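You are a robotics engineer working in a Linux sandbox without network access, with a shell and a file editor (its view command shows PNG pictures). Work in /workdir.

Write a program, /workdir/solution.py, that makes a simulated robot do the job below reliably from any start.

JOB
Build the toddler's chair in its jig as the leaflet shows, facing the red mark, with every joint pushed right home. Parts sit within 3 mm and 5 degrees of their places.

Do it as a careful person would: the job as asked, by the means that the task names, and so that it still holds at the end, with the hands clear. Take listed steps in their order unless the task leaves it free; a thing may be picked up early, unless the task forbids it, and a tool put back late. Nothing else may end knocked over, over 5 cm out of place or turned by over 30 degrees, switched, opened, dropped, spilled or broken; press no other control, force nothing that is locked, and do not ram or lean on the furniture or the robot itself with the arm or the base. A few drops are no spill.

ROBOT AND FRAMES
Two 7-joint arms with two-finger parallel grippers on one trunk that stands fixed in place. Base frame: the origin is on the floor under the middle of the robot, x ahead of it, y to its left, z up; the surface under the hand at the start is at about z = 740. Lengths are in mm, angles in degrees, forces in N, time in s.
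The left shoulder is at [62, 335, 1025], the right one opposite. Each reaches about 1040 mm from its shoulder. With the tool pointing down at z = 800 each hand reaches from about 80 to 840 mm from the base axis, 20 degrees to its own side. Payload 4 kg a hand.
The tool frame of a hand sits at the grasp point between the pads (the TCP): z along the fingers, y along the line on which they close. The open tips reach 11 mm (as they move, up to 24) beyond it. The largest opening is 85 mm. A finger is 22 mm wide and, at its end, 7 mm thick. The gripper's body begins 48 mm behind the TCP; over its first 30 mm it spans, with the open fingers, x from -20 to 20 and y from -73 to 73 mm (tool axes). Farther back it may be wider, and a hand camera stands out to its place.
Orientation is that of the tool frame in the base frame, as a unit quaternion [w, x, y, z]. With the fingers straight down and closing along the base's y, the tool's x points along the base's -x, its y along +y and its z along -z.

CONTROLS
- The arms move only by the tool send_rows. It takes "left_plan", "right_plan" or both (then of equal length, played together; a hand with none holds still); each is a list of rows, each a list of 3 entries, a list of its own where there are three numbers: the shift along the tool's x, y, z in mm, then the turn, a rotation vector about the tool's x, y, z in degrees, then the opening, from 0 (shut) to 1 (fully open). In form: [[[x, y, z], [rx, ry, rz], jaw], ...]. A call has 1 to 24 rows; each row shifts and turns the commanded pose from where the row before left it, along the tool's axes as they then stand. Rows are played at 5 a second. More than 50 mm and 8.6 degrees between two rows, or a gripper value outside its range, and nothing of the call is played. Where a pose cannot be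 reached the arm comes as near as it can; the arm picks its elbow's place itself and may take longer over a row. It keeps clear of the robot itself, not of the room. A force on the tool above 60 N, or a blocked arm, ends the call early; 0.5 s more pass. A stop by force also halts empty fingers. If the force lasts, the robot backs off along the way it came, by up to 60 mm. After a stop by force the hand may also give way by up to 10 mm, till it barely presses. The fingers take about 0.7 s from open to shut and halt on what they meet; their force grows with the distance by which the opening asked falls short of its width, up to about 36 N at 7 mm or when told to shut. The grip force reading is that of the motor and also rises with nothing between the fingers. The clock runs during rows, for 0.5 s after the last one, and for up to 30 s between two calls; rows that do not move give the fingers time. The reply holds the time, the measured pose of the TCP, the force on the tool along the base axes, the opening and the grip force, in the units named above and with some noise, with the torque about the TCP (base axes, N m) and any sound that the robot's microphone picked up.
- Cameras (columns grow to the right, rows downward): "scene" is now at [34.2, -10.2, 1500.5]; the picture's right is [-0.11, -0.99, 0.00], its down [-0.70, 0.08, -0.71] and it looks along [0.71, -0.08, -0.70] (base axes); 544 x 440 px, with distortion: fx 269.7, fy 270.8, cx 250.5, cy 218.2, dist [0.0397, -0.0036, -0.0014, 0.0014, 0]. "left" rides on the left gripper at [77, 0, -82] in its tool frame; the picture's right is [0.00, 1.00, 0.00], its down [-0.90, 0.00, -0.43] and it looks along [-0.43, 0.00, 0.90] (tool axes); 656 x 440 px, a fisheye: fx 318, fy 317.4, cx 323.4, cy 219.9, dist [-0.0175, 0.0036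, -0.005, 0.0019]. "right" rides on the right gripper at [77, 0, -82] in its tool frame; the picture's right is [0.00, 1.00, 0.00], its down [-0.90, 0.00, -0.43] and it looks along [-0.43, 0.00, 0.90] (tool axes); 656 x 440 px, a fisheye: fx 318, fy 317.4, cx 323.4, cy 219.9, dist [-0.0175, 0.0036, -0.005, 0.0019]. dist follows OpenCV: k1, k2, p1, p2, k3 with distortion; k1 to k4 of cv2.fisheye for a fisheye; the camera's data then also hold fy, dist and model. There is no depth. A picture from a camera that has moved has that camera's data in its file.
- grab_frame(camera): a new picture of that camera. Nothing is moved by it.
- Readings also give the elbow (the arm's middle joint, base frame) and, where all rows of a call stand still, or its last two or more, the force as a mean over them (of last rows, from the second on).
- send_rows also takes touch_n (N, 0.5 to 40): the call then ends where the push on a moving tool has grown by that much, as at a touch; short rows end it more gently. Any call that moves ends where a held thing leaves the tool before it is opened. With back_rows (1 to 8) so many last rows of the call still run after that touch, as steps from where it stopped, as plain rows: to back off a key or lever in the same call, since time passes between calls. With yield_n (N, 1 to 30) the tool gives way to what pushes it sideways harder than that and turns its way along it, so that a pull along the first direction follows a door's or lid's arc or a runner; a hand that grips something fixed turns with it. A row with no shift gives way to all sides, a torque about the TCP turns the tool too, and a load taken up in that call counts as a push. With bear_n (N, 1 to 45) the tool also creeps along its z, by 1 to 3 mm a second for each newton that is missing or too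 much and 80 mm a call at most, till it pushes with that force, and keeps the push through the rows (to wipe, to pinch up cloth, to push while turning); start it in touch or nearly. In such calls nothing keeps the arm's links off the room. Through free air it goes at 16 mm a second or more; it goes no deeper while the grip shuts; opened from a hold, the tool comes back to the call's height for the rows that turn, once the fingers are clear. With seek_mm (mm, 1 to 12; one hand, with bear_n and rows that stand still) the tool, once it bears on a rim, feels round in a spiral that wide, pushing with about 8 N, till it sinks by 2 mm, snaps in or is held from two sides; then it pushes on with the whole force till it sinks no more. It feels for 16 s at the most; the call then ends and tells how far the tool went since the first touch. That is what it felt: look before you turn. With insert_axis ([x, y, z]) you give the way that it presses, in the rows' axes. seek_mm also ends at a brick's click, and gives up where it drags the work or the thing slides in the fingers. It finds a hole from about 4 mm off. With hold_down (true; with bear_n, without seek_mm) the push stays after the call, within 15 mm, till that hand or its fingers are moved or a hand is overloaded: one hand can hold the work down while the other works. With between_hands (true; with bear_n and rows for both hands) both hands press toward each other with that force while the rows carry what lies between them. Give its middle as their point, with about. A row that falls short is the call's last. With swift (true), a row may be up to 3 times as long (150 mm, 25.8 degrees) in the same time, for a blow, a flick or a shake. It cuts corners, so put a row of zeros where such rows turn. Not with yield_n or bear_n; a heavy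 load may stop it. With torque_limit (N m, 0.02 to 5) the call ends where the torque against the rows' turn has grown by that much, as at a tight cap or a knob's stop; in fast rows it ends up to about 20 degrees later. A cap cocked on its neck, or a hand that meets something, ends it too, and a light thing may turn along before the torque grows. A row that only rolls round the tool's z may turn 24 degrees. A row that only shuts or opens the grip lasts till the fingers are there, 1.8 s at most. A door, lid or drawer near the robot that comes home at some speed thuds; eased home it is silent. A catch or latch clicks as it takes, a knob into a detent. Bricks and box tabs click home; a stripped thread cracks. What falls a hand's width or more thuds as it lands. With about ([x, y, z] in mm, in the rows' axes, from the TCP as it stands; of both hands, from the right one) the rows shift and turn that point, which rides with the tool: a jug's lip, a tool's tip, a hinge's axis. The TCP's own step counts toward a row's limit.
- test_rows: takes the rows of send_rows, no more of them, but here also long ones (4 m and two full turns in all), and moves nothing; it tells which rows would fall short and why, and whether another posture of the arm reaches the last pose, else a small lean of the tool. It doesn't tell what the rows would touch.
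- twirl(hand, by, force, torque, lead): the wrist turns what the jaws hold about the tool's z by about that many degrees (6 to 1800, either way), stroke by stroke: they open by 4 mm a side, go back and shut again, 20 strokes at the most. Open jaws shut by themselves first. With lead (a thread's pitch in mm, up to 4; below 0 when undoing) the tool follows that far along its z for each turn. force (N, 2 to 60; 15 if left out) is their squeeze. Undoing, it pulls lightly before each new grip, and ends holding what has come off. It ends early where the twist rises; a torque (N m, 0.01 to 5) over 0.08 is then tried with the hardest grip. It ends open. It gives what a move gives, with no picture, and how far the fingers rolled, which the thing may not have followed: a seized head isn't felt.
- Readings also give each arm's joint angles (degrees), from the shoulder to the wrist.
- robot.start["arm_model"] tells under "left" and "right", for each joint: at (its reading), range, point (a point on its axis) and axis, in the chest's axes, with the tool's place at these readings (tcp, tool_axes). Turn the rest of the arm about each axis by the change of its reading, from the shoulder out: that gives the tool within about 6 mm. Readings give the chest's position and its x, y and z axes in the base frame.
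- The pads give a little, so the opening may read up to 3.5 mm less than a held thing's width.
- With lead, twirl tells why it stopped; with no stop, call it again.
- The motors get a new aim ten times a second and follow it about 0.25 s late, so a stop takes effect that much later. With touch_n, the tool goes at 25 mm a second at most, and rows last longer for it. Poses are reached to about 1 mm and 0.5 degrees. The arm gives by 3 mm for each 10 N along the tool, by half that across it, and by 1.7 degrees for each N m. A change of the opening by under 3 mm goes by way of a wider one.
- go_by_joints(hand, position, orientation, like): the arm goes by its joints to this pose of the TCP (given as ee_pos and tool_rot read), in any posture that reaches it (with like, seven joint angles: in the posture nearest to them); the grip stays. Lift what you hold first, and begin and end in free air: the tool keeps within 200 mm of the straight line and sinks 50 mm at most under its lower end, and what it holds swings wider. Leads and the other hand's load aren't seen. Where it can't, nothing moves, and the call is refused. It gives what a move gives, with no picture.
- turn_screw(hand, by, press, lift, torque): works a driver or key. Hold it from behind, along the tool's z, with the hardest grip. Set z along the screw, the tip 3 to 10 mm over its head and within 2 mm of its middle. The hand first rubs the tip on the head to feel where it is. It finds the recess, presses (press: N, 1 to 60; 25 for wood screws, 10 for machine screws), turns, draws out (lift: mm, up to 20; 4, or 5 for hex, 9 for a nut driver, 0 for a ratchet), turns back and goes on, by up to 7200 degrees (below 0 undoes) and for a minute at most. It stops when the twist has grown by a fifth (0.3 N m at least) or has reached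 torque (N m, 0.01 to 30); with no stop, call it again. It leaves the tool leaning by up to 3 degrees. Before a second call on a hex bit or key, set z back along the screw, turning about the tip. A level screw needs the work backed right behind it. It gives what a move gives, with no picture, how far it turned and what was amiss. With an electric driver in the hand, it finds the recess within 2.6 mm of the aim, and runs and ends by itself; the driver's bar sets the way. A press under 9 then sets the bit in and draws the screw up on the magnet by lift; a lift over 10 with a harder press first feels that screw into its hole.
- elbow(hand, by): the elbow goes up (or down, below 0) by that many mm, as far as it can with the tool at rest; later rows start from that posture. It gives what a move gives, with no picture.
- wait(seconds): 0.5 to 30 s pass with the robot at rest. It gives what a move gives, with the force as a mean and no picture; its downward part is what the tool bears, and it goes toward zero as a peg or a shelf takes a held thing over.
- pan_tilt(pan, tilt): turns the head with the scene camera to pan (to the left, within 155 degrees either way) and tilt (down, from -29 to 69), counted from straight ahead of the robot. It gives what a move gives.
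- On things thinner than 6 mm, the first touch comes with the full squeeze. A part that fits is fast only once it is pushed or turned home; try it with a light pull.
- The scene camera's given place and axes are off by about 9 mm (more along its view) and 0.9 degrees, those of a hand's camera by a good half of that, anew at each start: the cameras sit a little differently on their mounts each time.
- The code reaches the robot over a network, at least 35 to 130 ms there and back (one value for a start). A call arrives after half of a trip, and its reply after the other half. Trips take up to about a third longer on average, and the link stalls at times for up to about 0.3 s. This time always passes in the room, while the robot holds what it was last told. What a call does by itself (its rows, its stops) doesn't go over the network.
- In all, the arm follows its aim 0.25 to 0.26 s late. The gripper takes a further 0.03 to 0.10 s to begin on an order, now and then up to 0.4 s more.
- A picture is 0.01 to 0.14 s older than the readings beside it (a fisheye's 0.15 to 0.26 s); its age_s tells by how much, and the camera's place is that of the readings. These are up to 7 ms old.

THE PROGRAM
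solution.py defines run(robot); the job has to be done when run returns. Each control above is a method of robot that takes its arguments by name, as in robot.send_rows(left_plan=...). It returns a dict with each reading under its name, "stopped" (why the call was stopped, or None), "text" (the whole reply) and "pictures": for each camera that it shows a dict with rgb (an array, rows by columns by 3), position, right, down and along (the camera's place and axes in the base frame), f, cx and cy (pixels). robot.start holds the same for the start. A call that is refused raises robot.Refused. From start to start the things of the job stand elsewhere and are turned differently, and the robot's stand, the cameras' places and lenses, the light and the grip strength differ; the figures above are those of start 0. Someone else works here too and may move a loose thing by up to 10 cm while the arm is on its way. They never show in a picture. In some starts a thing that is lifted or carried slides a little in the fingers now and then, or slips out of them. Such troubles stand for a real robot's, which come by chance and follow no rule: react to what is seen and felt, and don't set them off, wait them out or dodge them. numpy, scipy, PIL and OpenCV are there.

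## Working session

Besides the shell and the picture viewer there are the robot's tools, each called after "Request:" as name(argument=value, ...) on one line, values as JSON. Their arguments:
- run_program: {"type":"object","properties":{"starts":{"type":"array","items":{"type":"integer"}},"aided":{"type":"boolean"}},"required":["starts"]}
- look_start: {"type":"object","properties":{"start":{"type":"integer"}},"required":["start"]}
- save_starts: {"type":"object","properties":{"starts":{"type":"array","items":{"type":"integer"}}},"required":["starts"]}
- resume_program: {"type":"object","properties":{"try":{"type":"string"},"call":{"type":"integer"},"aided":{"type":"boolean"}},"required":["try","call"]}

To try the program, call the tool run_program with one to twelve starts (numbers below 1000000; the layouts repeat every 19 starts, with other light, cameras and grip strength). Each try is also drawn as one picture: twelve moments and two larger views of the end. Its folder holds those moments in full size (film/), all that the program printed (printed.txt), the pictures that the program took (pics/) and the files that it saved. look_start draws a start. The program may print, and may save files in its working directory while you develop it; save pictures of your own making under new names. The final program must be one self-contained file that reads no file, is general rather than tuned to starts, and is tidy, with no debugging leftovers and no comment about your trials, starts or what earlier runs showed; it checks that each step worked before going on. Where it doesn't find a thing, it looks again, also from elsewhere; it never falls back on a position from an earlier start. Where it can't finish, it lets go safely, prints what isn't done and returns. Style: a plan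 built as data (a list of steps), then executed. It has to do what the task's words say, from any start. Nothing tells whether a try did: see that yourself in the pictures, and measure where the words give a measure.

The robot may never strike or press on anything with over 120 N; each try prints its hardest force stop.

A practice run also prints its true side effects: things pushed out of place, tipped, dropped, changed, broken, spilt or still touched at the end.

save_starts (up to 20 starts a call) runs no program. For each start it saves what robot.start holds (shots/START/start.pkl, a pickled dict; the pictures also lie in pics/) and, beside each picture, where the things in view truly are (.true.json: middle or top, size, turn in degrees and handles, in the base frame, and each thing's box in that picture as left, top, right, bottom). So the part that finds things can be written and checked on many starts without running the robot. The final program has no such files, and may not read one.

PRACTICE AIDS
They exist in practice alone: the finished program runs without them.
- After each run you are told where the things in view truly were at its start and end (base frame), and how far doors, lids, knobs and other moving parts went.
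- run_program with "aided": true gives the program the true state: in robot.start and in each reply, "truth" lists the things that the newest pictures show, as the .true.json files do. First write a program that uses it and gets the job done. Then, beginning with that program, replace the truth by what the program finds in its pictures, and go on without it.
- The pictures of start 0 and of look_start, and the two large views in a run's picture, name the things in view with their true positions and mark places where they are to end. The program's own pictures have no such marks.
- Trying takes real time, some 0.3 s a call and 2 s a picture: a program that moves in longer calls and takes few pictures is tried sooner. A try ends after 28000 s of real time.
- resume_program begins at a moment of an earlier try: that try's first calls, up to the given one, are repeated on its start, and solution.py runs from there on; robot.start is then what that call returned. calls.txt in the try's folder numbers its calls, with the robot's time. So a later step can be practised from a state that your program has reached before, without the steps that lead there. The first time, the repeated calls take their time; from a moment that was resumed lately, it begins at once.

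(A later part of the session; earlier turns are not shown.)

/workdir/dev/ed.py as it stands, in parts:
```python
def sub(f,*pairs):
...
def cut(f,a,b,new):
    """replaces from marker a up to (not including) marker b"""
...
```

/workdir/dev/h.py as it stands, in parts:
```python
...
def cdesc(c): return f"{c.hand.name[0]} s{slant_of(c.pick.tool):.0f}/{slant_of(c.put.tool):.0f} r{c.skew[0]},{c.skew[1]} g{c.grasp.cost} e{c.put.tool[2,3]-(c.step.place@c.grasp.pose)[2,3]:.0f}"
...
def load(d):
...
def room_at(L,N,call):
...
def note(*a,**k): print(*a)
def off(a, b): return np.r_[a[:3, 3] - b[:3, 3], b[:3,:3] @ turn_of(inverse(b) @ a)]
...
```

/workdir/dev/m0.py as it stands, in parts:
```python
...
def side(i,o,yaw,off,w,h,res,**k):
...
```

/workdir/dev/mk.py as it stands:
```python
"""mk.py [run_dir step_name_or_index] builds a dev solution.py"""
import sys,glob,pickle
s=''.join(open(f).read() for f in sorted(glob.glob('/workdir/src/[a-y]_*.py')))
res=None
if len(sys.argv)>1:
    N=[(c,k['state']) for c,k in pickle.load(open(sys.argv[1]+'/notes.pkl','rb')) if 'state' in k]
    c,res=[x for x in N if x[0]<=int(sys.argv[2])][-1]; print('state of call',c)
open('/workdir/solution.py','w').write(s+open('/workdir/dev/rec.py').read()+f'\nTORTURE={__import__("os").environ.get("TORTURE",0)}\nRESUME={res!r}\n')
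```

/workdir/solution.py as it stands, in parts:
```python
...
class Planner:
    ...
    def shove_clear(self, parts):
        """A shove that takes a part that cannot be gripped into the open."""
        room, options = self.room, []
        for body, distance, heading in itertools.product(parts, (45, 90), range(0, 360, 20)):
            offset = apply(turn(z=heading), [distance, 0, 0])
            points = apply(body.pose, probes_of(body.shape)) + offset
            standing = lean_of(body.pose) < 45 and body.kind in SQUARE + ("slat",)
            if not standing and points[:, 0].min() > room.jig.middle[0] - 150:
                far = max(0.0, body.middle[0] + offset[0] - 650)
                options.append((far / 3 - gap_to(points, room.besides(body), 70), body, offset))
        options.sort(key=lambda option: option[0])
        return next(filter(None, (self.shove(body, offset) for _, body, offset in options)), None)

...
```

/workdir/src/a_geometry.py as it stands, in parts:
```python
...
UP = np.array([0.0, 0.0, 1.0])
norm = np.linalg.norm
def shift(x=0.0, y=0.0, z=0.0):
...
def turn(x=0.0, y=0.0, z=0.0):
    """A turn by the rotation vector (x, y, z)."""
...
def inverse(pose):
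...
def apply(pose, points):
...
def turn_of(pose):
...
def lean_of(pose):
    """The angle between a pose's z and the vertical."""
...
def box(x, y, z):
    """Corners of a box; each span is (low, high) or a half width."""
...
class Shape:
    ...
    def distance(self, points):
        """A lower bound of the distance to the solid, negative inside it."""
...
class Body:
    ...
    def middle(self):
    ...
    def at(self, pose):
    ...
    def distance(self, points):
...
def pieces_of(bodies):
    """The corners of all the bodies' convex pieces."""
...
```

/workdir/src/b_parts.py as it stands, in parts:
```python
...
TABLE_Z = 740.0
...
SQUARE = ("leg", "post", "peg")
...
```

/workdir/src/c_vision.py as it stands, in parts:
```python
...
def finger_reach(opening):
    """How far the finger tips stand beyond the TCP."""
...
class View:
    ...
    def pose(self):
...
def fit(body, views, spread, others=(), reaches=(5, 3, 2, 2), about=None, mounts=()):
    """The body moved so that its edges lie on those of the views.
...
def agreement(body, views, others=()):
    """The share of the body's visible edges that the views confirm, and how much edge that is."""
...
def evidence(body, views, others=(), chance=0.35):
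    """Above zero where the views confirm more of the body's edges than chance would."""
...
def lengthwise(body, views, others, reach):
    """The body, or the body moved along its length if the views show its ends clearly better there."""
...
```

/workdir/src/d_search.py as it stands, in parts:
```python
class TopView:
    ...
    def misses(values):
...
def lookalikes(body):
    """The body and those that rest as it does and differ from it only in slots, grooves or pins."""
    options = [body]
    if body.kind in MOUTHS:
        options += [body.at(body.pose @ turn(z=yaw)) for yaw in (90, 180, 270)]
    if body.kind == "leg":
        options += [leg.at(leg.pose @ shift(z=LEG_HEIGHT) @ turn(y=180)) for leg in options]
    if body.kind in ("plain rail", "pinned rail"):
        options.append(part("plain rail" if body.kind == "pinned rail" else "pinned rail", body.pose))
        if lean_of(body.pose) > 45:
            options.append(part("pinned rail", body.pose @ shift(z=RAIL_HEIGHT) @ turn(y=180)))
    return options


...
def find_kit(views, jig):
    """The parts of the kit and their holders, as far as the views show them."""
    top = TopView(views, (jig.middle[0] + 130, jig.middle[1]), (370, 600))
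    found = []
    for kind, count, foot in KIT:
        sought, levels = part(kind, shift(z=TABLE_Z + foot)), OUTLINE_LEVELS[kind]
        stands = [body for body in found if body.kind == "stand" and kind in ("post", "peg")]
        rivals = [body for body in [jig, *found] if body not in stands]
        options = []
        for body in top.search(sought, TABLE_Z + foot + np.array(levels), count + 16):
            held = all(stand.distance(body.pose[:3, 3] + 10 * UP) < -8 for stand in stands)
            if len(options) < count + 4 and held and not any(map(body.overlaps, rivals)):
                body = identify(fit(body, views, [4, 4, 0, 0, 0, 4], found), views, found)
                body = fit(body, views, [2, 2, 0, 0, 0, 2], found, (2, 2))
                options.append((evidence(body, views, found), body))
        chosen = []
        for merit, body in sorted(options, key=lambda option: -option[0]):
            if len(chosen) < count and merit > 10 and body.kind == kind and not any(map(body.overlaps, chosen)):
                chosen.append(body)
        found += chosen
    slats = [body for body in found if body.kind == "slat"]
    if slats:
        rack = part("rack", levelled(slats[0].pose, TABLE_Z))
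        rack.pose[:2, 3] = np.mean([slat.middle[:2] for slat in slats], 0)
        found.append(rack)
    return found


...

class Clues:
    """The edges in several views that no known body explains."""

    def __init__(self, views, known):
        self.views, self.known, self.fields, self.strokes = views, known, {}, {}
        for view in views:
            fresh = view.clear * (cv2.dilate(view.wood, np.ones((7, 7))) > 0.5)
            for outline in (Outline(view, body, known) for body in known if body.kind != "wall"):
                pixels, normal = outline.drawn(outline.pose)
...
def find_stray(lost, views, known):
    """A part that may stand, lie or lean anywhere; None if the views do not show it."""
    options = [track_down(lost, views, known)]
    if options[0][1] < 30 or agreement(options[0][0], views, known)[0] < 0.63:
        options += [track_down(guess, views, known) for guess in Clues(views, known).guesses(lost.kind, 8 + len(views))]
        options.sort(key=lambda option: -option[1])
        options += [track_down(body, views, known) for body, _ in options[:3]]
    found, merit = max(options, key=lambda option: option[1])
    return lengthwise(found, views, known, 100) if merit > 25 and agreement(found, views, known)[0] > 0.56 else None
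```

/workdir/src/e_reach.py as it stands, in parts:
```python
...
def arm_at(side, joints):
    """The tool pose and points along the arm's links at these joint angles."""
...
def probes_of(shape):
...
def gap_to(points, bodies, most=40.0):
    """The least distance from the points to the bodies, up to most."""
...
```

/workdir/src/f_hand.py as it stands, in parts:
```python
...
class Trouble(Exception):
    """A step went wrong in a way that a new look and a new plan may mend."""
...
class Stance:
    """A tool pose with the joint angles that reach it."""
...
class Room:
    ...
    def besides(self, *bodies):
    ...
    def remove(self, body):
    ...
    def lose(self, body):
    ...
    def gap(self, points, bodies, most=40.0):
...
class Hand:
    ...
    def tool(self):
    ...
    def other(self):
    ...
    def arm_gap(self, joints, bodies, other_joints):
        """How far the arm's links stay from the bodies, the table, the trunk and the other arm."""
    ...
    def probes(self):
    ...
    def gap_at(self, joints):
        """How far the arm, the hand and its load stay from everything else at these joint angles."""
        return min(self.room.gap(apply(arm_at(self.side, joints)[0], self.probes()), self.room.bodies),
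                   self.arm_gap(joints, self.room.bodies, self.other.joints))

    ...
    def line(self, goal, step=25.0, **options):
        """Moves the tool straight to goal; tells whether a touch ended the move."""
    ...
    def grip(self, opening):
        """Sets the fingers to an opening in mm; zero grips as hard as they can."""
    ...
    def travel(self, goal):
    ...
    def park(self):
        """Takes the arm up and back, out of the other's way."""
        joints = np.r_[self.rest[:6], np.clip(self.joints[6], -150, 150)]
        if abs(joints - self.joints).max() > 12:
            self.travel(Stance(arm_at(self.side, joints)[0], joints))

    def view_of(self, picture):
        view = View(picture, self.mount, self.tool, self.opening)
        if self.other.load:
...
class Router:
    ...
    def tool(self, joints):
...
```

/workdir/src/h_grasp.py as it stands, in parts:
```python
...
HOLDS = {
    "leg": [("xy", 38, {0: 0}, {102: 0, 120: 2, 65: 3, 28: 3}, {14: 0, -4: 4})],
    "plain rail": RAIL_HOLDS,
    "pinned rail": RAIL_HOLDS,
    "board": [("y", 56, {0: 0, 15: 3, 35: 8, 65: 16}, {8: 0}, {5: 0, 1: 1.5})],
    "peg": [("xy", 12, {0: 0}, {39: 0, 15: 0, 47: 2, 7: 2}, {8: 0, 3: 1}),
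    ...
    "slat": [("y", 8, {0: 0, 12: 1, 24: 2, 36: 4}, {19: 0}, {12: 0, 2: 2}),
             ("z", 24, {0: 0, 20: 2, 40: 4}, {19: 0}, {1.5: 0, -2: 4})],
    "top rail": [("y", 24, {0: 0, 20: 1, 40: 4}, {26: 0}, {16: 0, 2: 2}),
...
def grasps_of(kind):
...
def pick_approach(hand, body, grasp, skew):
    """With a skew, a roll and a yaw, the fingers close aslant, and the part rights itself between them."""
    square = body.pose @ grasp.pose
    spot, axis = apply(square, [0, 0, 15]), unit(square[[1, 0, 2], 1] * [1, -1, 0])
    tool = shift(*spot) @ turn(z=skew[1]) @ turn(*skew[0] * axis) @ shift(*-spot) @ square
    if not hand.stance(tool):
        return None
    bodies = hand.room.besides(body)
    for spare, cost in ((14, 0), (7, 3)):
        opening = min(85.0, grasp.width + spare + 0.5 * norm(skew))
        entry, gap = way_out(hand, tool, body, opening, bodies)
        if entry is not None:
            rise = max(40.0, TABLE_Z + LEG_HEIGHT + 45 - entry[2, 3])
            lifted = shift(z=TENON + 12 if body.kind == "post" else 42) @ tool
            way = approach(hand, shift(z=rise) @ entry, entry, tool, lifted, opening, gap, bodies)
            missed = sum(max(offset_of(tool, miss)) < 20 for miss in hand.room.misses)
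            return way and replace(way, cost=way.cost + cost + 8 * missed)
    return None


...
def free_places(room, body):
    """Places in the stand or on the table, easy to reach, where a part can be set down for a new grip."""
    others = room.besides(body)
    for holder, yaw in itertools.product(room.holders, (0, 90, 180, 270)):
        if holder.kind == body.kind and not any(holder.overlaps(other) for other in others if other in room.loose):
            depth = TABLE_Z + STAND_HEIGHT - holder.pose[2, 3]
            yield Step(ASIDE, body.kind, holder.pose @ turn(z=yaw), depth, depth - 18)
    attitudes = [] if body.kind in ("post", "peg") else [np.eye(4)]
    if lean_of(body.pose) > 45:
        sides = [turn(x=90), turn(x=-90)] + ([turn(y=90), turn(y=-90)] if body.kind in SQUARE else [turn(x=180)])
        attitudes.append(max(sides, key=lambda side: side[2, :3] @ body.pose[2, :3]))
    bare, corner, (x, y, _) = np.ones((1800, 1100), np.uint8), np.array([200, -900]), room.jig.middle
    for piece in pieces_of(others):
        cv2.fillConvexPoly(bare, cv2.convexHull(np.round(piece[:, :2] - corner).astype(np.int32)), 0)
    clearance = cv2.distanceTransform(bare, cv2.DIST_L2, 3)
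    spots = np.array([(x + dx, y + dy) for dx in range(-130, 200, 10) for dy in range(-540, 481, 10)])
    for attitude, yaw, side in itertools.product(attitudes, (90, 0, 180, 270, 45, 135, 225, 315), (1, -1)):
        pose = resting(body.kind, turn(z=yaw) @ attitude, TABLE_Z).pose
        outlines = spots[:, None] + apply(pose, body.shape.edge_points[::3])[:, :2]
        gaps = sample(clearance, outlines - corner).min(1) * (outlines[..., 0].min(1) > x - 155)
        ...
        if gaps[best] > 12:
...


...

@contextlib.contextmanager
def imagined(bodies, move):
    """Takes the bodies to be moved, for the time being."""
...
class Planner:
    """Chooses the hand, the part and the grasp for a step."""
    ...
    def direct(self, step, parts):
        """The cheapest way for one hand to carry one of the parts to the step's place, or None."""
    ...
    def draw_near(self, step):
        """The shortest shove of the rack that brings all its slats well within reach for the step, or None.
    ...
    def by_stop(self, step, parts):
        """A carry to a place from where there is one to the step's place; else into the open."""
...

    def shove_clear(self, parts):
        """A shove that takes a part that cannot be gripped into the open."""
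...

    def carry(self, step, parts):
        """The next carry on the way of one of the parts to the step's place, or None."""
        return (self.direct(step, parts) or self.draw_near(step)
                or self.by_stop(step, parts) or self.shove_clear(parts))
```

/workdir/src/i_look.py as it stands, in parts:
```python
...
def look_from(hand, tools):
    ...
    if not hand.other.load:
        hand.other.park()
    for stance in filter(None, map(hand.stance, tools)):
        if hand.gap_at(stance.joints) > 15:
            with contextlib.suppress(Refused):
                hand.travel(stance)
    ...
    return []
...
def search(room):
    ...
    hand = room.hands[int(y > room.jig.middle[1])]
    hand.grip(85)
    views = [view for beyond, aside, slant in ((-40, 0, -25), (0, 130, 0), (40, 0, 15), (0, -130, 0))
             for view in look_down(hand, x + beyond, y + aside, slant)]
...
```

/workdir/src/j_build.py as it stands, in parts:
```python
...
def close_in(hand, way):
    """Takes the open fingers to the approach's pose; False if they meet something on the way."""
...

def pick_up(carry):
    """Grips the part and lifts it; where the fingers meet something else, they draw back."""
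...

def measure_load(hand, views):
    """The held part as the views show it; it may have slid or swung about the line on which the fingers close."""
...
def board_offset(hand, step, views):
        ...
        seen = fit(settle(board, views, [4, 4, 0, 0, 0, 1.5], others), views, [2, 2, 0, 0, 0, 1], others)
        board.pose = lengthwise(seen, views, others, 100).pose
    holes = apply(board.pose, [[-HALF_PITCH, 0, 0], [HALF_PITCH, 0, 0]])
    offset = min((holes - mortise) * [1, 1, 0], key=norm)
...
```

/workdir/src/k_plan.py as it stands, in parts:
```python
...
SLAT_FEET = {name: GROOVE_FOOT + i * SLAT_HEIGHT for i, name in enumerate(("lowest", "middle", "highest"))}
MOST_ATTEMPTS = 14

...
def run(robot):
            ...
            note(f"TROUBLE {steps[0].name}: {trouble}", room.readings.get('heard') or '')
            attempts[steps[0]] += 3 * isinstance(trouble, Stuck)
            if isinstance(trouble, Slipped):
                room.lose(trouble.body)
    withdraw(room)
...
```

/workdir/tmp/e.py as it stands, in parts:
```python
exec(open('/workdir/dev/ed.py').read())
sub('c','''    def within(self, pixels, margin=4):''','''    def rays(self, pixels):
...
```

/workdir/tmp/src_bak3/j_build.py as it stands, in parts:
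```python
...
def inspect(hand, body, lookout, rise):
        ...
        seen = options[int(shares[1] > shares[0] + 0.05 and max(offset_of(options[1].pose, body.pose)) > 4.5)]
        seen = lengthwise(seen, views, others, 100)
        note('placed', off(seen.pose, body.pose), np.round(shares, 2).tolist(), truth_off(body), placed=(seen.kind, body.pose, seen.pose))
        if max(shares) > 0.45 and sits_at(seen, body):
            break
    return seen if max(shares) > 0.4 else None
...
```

View /workdir/tmp/a.png

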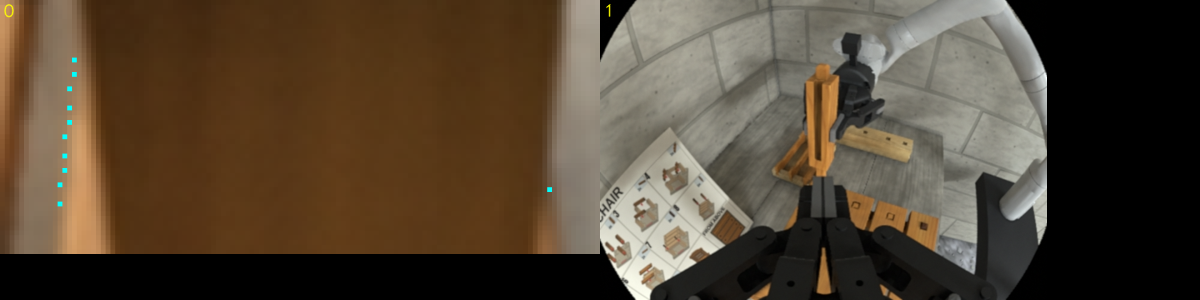

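```bash
cd /workdir; export OMP_NUM_THREADS=1; python - <<'E'
exec(open('dev/ed.py').read())
# open fingers when parked; lost parts are obstacles
sub('f','''        """Takes the arm up and back, out of the other's way."""''','''        """Takes the arm up and back, out of the other's way, and opens the fingers if they are empty."""''',
'''            self.travel(Stance(arm_at(self.side, joints)[0], joints))
''','''            self.travel(Stance(arm_at(self.side, joints)[0], joints))
        if not self.load:
            self.grip(85)
''',
'''        return min(self.room.gap(apply(arm_at(self.side, joints)[0], self.probes()), self.room.bodies),
                   self.arm_gap(joints, self.room.bodies, self.other.joints))''','''        bodies = self.room.bodies + self.room.lost
        return min(self.room.gap(apply(arm_at(self.side, joints)[0], self.probes()), bodies),
                   self.arm_gap(joints, bodies, self.other.joints))''')
sub('i','''        hand.other.park()
    for stance in filter''','''        hand.other.park()
    if hand.opening < 75:
        hand.park()
    for stance in filter''','''    hand.grip(85)
    views = [view for beyond''','''    views = [view for beyond''')
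sub('d','''class Clues:''','''def dropped(body, others, most):
    """The body let down by so much at the most, till it rests on the table or on one of the others."""
    points = apply(body.pose, probes_of(body.shape))
    least, fall = min(gap_to(points + 3 * UP, others, 1), 0) - 0.3, -3.0
    while fall < min(most, points[:, 2].min() - TABLE_Z) and gap_to(points - (fall + 0.5) * UP, others, 1) > least:
        fall += 0.25
    return body.at(shift(z=-fall) @ body.pose)


def at_rest(body, views, others):
    """The body set on what bears it, and flat on one side if the views allow that."""
    sides = np.vstack([body.pose[:3, :3].T, -body.pose[:3, :3].T])
    tilt = np.degrees(np.cross(sides[sides[:, 2].argmax()], UP))
    flat = dropped(body.at(shift(*body.middle) @ turn(*tilt) @ shift(*-body.middle) @ body.pose), others, 5)
    flat = fit(flat, views, [3, 3, 0, 0, 0, 3], others)
    fits = norm(tilt) < 12 and agreement(flat, views, others)[0] > agreement(body, views, others)[0] - 0.06
    return flat if fits else dropped(body, others, 4)


class Clues:''','''    return lengthwise(found, views, known, 100) if merit > 25 and agreement(found, views, known)[0] > 0.56 else None
''','''    if merit < 25 or agreement(found, views, known)[0] < 0.56:
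        return None
    return at_rest(lengthwise(found, views, known, 100), views, known)
''')
sub('k','room.lose(trouble.body)','room.lose(dropped(trouble.body, room.bodies, 600))')
sub('j','''        board.pose = lengthwise(seen, views, others, 100).pose
''','''        seen = lengthwise(seen, views, others, 100)
        if evidence(seen, views, others) > evidence(board, views, others) + 10:
            board.pose = seen.pose
''')
E
cat > dev/t33.py <<'E'
exec(open('dev/h.py').read())
for d in sorted(glob.glob('runs/028*')+glob.glob('runs/027*')):
    L,V,N=load(d)
    for (c0,s0),(c1,s1) in zip(N,N[1:]):
        if s0['lost'] and not s1['lost']:
            r,_=room_at(L,N,c1); b=[b for b in r.loose if b.kind==s0['lost'][0][0]]
            if b:
                b=b[-1]; vs=[V[x] for x in V if c0<=x<=c1]; o=r.besides(b)
                T=[t for v in vs for t in v.truth if b.kind.split()[0] in t['name']]
                t=min(T,key=lambda t:norm(t['centre']-b.middle)) if T else None
                a=at_rest(b,vs,o); lv=abs(a.pose[2,:3]).max()>0.9999
                print(d[-2:],c1,b.kind[:5],'flat' if lv else '    ',round(np.degrees(np.arccos(abs(b.pose[2,:3]).max()))),np.round([agreement(x,vs,o)[0] for x in (b,a)],2),*((np.round(b.middle-t['centre'],1),np.round(a.middle-t['centre'],1),t['tilt']) if t else np.round([b.middle[2],a.middle[2]],1)))
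E
python dev/t33.py | sed 's/  */ /g'
```

```text
19 534 slat 6 [0.73 0.73] 767.6 767.3
20 522 slat 6 [0.72 0.7 ] 768.0 767.3
22 188 plain flat 1 [0.84 0.83] [-0.3 0.4 0.1] [-0.1 0.4 -0.2] 0
26 336 board flat 1 [0.75 0.75] [-0.7 0.3 0.2] [-0.7 0.2 -0.1] 0
21 244 pinne flat 1 [0.71 0.69] [-0.8 0.2 0.8] [-0.8 0.2 -0.2] 0
21 375 board 25 [0.68 0.53] [-0.9 -0.3 0.6] [-0.9 -0.3 2.6] 66
21 455 peg 14 [0.76 0.75] [-0.8 -0.1 2.5] [-0.8 -0.1 1.7] 90
21 478 peg 11 [0.74 0.71] [-0.4 -0. 3. ] [-0.4 -0. 1.5] 90
21 499 peg 16 [0.71 0.69] [0.1 0.8 3.5] [0.1 0.8 2.2] 90
21 607 post 13 [0.76 0.76] [-0.4 0.2 0.6] [-0.4 0.2 0.8] 90
23 279 board 11 [0.72 0.72] [0.4 0.9 1.4] [0.4 0.9 1.7] 8
23 303 board flat 1 [0.78 0.78] [-0.2 0.5 0.2] [-0.2 0.5 -0. ] 0
23 325 board 35 [0.7 0.7] [-0.3 0.3 -0.6] [-0.3 0.3 -0.9] 104
23 424 board 21 [0.71 0.7 ] [ 0.3 0.6 -0. ] [ 0.3 0.6 -0.5] 22
23 447 board 18 [0.81 0.81] [ 0.4 0.5 -0.3] [ 0.4 0.5 -0.6] 19
23 539 peg flat 1 [0.59 0.58] [-0.4 0. 0.4] [-0.5 -0. 0.1] 90
23 594 peg flat 0 [0.75 0.76] [-0.4 -0.5 0.1] [-0.4 -0.5 0.1] 0
23 723 slat 7 [0.73 0.72] 767.8 767.3
23 747 slat flat 3 [0.82 0.81] 744.1 743.8
23 796 slat flat 0 [0.85 0.84] 744.9 743.9
23 821 slat flat 2 [0.8 0.78] 745.2 743.9
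23 896 slat flat 1 [0.78 0.76] 744.6 743.8
23 928 slat flat 1 [0.84 0.83] 744.9 743.9
23 959 slat flat 1 [0.77 0.78] 744.5 744.0
23 992 slat flat 2 [0.83 0.82] 744.5 743.8
30 194 plain flat 0 [0.79 0.78] [0.3 0.2 0.3] [ 0.3 0.3 -0.2] 90
30 270 pinne flat 0 [0.73 0.71] [0.5 0.5 0.6] [ 0.5 0.5 -0.2] 0
30 295 pinne 28 [0.7 0.69] [ 0.1 0.2 -0.5] [0.1 0.2 0.3] 61
30 378 board flat 0 [0.8 0.81] [-0.1 0. -0. ] [-0. 0.4 -0. ] 0
30 403 board flat 0 [0.71 0.72] [-0.2 -0.5 -0. ] [-0.3 -0.7 -0. ] 0
30 453 board flat 0 [0.72 0.7 ] [ 0.2 0.4 -0.1] [0.3 0.4 0.7] 0
30 525 peg flat 0 [0.62 0.57] [ 0.2 -0.7 0.2] [ 0.2 -0.8 0.7] 90
30 603 post 16 [0.71 0.6 ] [0.5 0.2 0.2] [0.5 0.2 3.2] 106
31 146 leg 31 [0.79 0.78] [0.7 0.1 0.5] [0.7 0.1 1.2] 77
31 169 leg 36 [0.75 0.75] [0.6 0.2 0.1] [0.6 0.2 0.3] 79
31 184 pinne flat 0 [0.68 0.7 ] [0.3 1. 0.3] [ 0.3 0.4 -0.2] 0
31 298 leg flat 2 [0.78 0.74] [-0.1 -0.1 0.7] [ 0.2 -0.3 -0.6] 90
35 75 leg 16 [0.7 0.67] [-0.2 0.9 2.3] [-0.2 0.9 1. ] 84
35 128 leg flat 1 [0.72 0.71] [ 0.2 0.3 -0.3] [ 0.1 0.1 -0.5] 90
35 244 plain 3 [0.71 0.63] [0.7 0.3 1. ] [0.7 0.3 3. ] 86
35 265 plain flat 1 [0.75 0.74] [ 0.8 -0.5 0.3] [ 0.7 -0.5 -0.2] 0
35 394 plain flat 4 [0.71 0.71] [0.6 0.3 0.3] [ 0.8 0.2 -0.2] 90
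35 421 plain flat 1 [0.64 0.64] [0.8 0.3 0.5] [0.8 0.1 0. ] 180
35 609 pinne flat 1 [0.7 0.68] [-0.1 0. 0.8] [-0.1 0.3 -0.5] 90
35 633 pinne 8 [0.7 0.69] [0.7 0.2 0.7] [ 0.7 0.2 -0. ] 90
35 698 pinne flat 3 [0.76 0.72] [-0.1 0.3 0. ] [-0.1 0.3 -0.5] 90
36 149 leg flat 1 [0.79 0.75] [0.6 0.8 0.9] [ 0.7 1.1 -0.1] 90
36 209 plain flat 0 [0.73 0.72] [0.9 0.8 0.5] [ 0.9 0.8 -0. ] 0
36 236 plain flat 2 [0.81 0.78] [0.9 0.2 0.9] [ 0.9 0.3 -0.1] 90
36 334 plain flat 1 [0.77 0.76] [0.7 0.4 0.3] [ 0.7 0.5 -0.2] 90
36 361 plain 43 [0.75 0.72] [ 0.3 0.9 -0.3] [0.3 0.9 0.5] 44
36 382 plain 30 [0.74 0.74] [0.2 0.7 0.3] [0.2 0.7 0.3] 30
```

```bash
cd /workdir; export OMP_NUM_THREADS=1; python - <<'E'
exec(open('dev/ed.py').read())
cut('d','def dropped(','class Clues:','''def dropped(body, others, most):
    """The body let down by so much at the most, till it rests on the table or on one of the others."""
    points = apply(body.pose, probes_of(body.shape))
    least, most, fall = min(gap_to(points, others, 1), 0) - 0.2, min(most, points[:, 2].min() - TABLE_Z), 0.0
    while fall < most and gap_to(points - (fall + 0.5) * UP, others, 1) > least:
        fall += 0.5
    return body.at(shift(z=-min(fall, most)) @ body.pose)


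def at_rest(body, views, others):
    """The body set on what bears it; flat on one side if it leans on nothing or the views allow that."""
    sides = np.vstack([body.pose[:3, :3].T, -body.pose[:3, :3].T])
    tilt = Rotation.align_vectors([UP], [sides[sides[:, 2].argmax()]])[0].as_rotvec(degrees=True)
    flat = dropped(body.at(shift(*body.middle) @ turn(*tilt) @ shift(*-body.middle) @ body.pose), others, 6)
    flat = fit(flat, views, [3, 3, 0, 0, 0, 3], others)
    alone = gap_to(apply(body.pose, probes_of(body.shape)), others, 8) > 6
    loss = agreement(body, views, others)[0] - agreement(flat, views, others)[0]
    return flat if norm(tilt) < 25 and loss < 0.06 + 0.14 * alone else dropped(body, others, 4)


''')
E
python dev/t33.py | sed 's/  */ /g' | grep -v "flat [0-4] "
```

```text
19 534 slat 6 [0.73 0.73] 767.6 767.1
20 522 slat 6 [0.72 0.71] 768.0 767.5
21 375 board 25 [0.68 0.67] [-0.9 -0.3 0.6] [-0.9 -0.3 0.1] 66
21 455 peg flat 14 [0.76 0.68] [-0.8 -0.1 2.5] [-0.8 -0.6 0. ] 90
21 478 peg flat 11 [0.74 0.66] [-0.4 -0. 3. ] [-0.6 -0.3 0. ] 90
21 499 peg flat 16 [0.71 0.66] [0.1 0.8 3.5] [-0. 0.2 0. ] 90
21 607 post 13 [0.76 0.76] [-0.4 0.2 0.6] [-0.4 0.2 0.6] 90
23 279 board 11 [0.72 0.72] [0.4 0.9 1.4] [0.4 0.9 1.8] 8
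23 325 board 35 [0.7 0.7] [-0.3 0.3 -0.6] [-0.3 0.3 -0.6] 104
23 424 board 21 [0.71 0.71] [ 0.3 0.6 -0. ] [ 0.3 0.6 -0.3] 22
23 447 board 18 [0.81 0.81] [ 0.4 0.5 -0.3] [ 0.4 0.5 -0.5] 19
23 723 slat 7 [0.73 0.72] 767.8 767.3
30 295 pinne 28 [0.7 0.7] [ 0.1 0.2 -0.5] [ 0.1 0.2 -0.5] 61
30 603 post 16 [0.71 0.71] [0.5 0.2 0.2] [ 0.5 0.2 -0.5] 106
31 146 leg 31 [0.79 0.78] [0.7 0.1 0.5] [0.7 0.1 1.3] 77
31 169 leg 36 [0.75 0.75] [0.6 0.2 0.1] [0.6 0.2 0.4] 79
35 75 leg 16 [0.7 0.67] [-0.2 0.9 2.3] [-0.2 0.9 1. ] 84
35 244 plain 3 [0.71 0.71] [0.7 0.3 1. ] [0.7 0.3 1. ] 86
35 633 pinne 8 [0.7 0.69] [0.7 0.2 0.7] [ 0.7 0.2 -0. ] 90
36 361 plain 43 [0.75 0.72] [ 0.3 0.9 -0.3] [0.3 0.9 0.5] 44
36 382 plain 30 [0.74 0.73] [0.2 0.7 0.3] [0.2 0.7 0.5] 30
```

```bash
cd /workdir; export OMP_NUM_THREADS=1; python - <<'E'
exec(open('dev/ed.py').read())
sub('h','{19: 0}, {1.5: 0, -2: 4})]','{19: 0}, {3: 0, 1: 2, -2: 6})]',
'''    if not hand.stance(tool):
        return None
    bodies = hand.room.besides(body)
    for spare''','''    pads = apply(tool, box(8, grasp.width / 2 - 3, (finger_reach(grasp.width + 20) - 4, 0))).reshape(2, 2, 2, 3)
    if skew[0] and not (body.distance(pads) < 0).any((0, 2)).all() or not hand.stance(tool):
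        return None
    bodies = hand.room.besides(body)
    for spare''',
'''    if lean_of(body.pose) > 45:
        sides = [turn(x=90), turn(x=-90)] + ([turn(y=90), turn(y=-90)] if body.kind in SQUARE else [turn(x=180)])
        attitudes.append(max(sides, key=lambda side: side[2, :3] @ body.pose[2, :3]))
''','''    sides = [turn(x=90), turn(x=-90)] + ([turn(y=90), turn(y=-90)] if body.kind in SQUARE else [turn(x=180)])
    sides.sort(key=lambda side: -side[2, :3] @ body.pose[2, :3])
    attitudes += sides[:int(lean_of(body.pose) > 45)] if body in room.loose else sides
''',
'''@contextlib.contextmanager
def imagined''','''def lifts_freely(room, body):
    """Whether a part can be lifted without taking another one along."""
    points = apply(body.pose, probes_of(body.shape))
    others = [other for other in room.besides(body) if other.kind in HOLDS]
    gaps = [gap_to(points + z * UP, others, 0) for z in range(0, 48, 6)]
    return min(gaps) > gaps[0] - 3


@contextlib.contextmanager
def imagined''',
'''        options = []
        for body, grasp in itertools.product(parts, grasps_of(step.kind)):''','''        options, parts = [], [body for body in parts if lifts_freely(room, body)]
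        for body, grasp in itertools.product(parts, grasps_of(step.kind)):''',
'''    def shove_clear(self, parts):''','''    def make_room(self, step, parts):
        """A carry that sets aside a loose part that keeps the fingers from one of these."""
        room = self.room
        for body, other in itertools.product(parts, room.loose):
            if other is not body and gap_to(apply(body.pose, probes_of(body.shape)), [other]) < 40:
                with imagined([other], shift(z=-1000)):
                    planner = Planner(room)
                    helps = any(planner.direct(goal, [body]) for goal in itertools.chain([step], free_places(room, body)))
                carry = helps and next(filter(None, (self.direct(stop, [other]) for stop in free_places(room, other))), None)
                if carry:
                    return carry
        return None

    def shove_clear(self, parts):''',
'''        return (self.direct(step, parts) or self.draw_near(step)
                or self.by_stop(step, parts) or self.shove_clear(parts))''','''        return (self.direct(step, parts) or self.draw_near(step) or self.by_stop(step, parts)
                or self.make_room(step, parts) or self.shove_clear(parts))''')
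cut('j','def pick_up(carry):','def measure_load(','''def draw_back(carry, reason):
    """Gives up a grip that went wrong; the part has to be looked for anew."""
    hand, way = carry.hand, carry.pick
    note('BAD GRIP', reason, hand.opening, off(hand.tool, way.tool))
    hand.load = None
    hand.room.misses.append(way.tool)
    hand.room.lose(carry.body)
    hand.grip(way.opening)
    hand.line(way.entry.tool, 10)
    raise Trouble(reason)


def pick_up(carry):
    """Grips the part and lifts it."""
    hand, body, way = carry.hand, carry.body, carry.pick
    if not close_in(hand, way):
        draw_back(carry, f"the fingers met something on their way to the {body.kind}")
    with contextlib.suppress(Trouble):
        hand.grip(0)
    if not -4 < hand.opening - carry.grasp.width < 4 + norm(carry.skew) / 2:
        draw_back(carry, f"the fingers did not close on the {body.kind}")
    hand.load = body.at(inverse(carry.grasp.pose))
    if not any(carry.skew):
        # The fingers centre and square the part between them; along the pads it stays where it was.
        miss = inverse(hand.tool) @ way.tool
        hand.load.pose = shift(*miss[:3, 3] * [1, 0, 1]) @ turn(y=turn_of(miss)[1]) @ hand.load.pose
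    hand.room.remove(body)
    if hand.line(shift(z=way.exit[2, 3] - way.tool[2, 3]) @ hand.aim, 5, touch_n=25):
        hand.line(way.tool, 5, touch_n=25)
        draw_back(carry, f"the {body.kind} does not come free")


''')
sub('k','MOST_ATTEMPTS = 14','MOST_ATTEMPTS = 40','+= 3 * isinstance','+= 7 * isinstance')
E
cat > dev/t34.py <<'E'
exec(open('dev/h.py').read())
for d,c,name in (('028_start36',361,'front rail'),('028_start36',382,'front rail'),('028_start23',773,'highest slat'),('028_start23',896,'highest slat'),('028_start23',928,'highest slat'),('028_start23',959,'highest slat'),('028_start31',184,'front right leg')):
    L,V,N=load('runs/'+d); room,steps=room_at(L,N,c); st=[s for s in steps if s.name==name][0]
    t=time.time(); k=Planner(room).carry(st,[b for b in room.loose if b.kind==st.kind])
    print(d,c,k and (k.body.kind,k.step.name,k.step.place[:3,3],cdesc(k)),round(time.time()-t))
E
python dev/t34.py
```

```text
028_start36 361 ('plain rail', 'shove', array([810.42, 290.08, 769.43]), 'l s35/35 r0,0 g0.0 e431') 17
028_start36 382 ('plain rail', 'shove', array([804.39, 329.56, 774.  ]), 'l s15/15 r0,0 g0.0 e768') 15
028_start23 773 ('slat', 'highest slat', array([624.75,   5.32, 999.35]), 'r s23/90 r0,-25 g0 e8') 2
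028_start23 896 ('slat', 'highest slat', array([ 624.75,    5.32, 1038.05]), 'l s30/90 r0,25 g0 e6') 3
028_start23 928 ('slat', 'highest slat', array([624.75,   5.32, 999.35]), 'r s45/90 r0,25 g0 e8') 3
028_start23 959 ('slat', 'highest slat', array([ 624.75,    5.32, 1038.05]), 'l s45/90 r0,25 g0 e6') 3
028_start31 184 ('leg', 'front right leg', array([434.92,  10.03, 757.42]), 'r s50/38 r0,-25 g7 e0') 3
```

```bash
cd /workdir; export OMP_NUM_THREADS=1; python - <<'E'
exec(open('dev/ed.py').read())
cut('h','    def make_room(self','    def shove_clear(','''    def make_room(self, parts):
        """A carry that sets aside a loose part that lies on or close by one of these."""
        near = [other for body, other in itertools.product(parts, self.room.loose)
                if other is not body and gap_to(apply(body.pose, probes_of(body.shape)), [other]) < 20]
        carries = (self.direct(stop, [other]) for other in near for stop in free_places(self.room, other))
        return next(filter(None, carries), None)

''')
sub('h','self.make_room(step, parts)','self.make_room(parts)','(45, 90), range(0, 360, 20)','(45, 90, 150), range(0, 360, 10)')
E
python dev/t34.py | head -2; python dev/mk.py; TORTURE=0.22 python dev/mk.py; python -c "import ast;ast.parse(open('solution.py').read())"
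```

```text
028_start36 361 ('top rail', 'aside', array([720.3 ,  15.25, 740.  ]), 'l s8/7 r0,0 g2 e0') 9
028_start36 382 ('top rail', 'aside', array([720.3 ,  15.25, 740.  ]), 'l s7/8 r0,0 g3 e0') 8
```

```bash
cd /workdir; export OMP_NUM_THREADS=1; python - <<'E'
exec(open('dev/ed.py').read())
sub('h','''    for piece in pieces_of(others):
        cv2.fill''','''    behind_chair = box((x, x + 500), (y - 120, y + 120), 0)
    for piece in [behind_chair, *pieces_of(others)]:
        cv2.fill''')
E
python dev/t34.py | head -2; TORTURE=0.22 python dev/mk.py
```

```text
028_start36 361 ('top rail', 'aside', array([ 470.3 , -314.75,  740.  ]), 'l s8/7 r0,0 g3 e0') 9
028_start36 382 ('top rail', 'aside', array([ 470.3 , -314.75,  740.  ]), 'l s7/8 r0,0 g3 e0') 7
```

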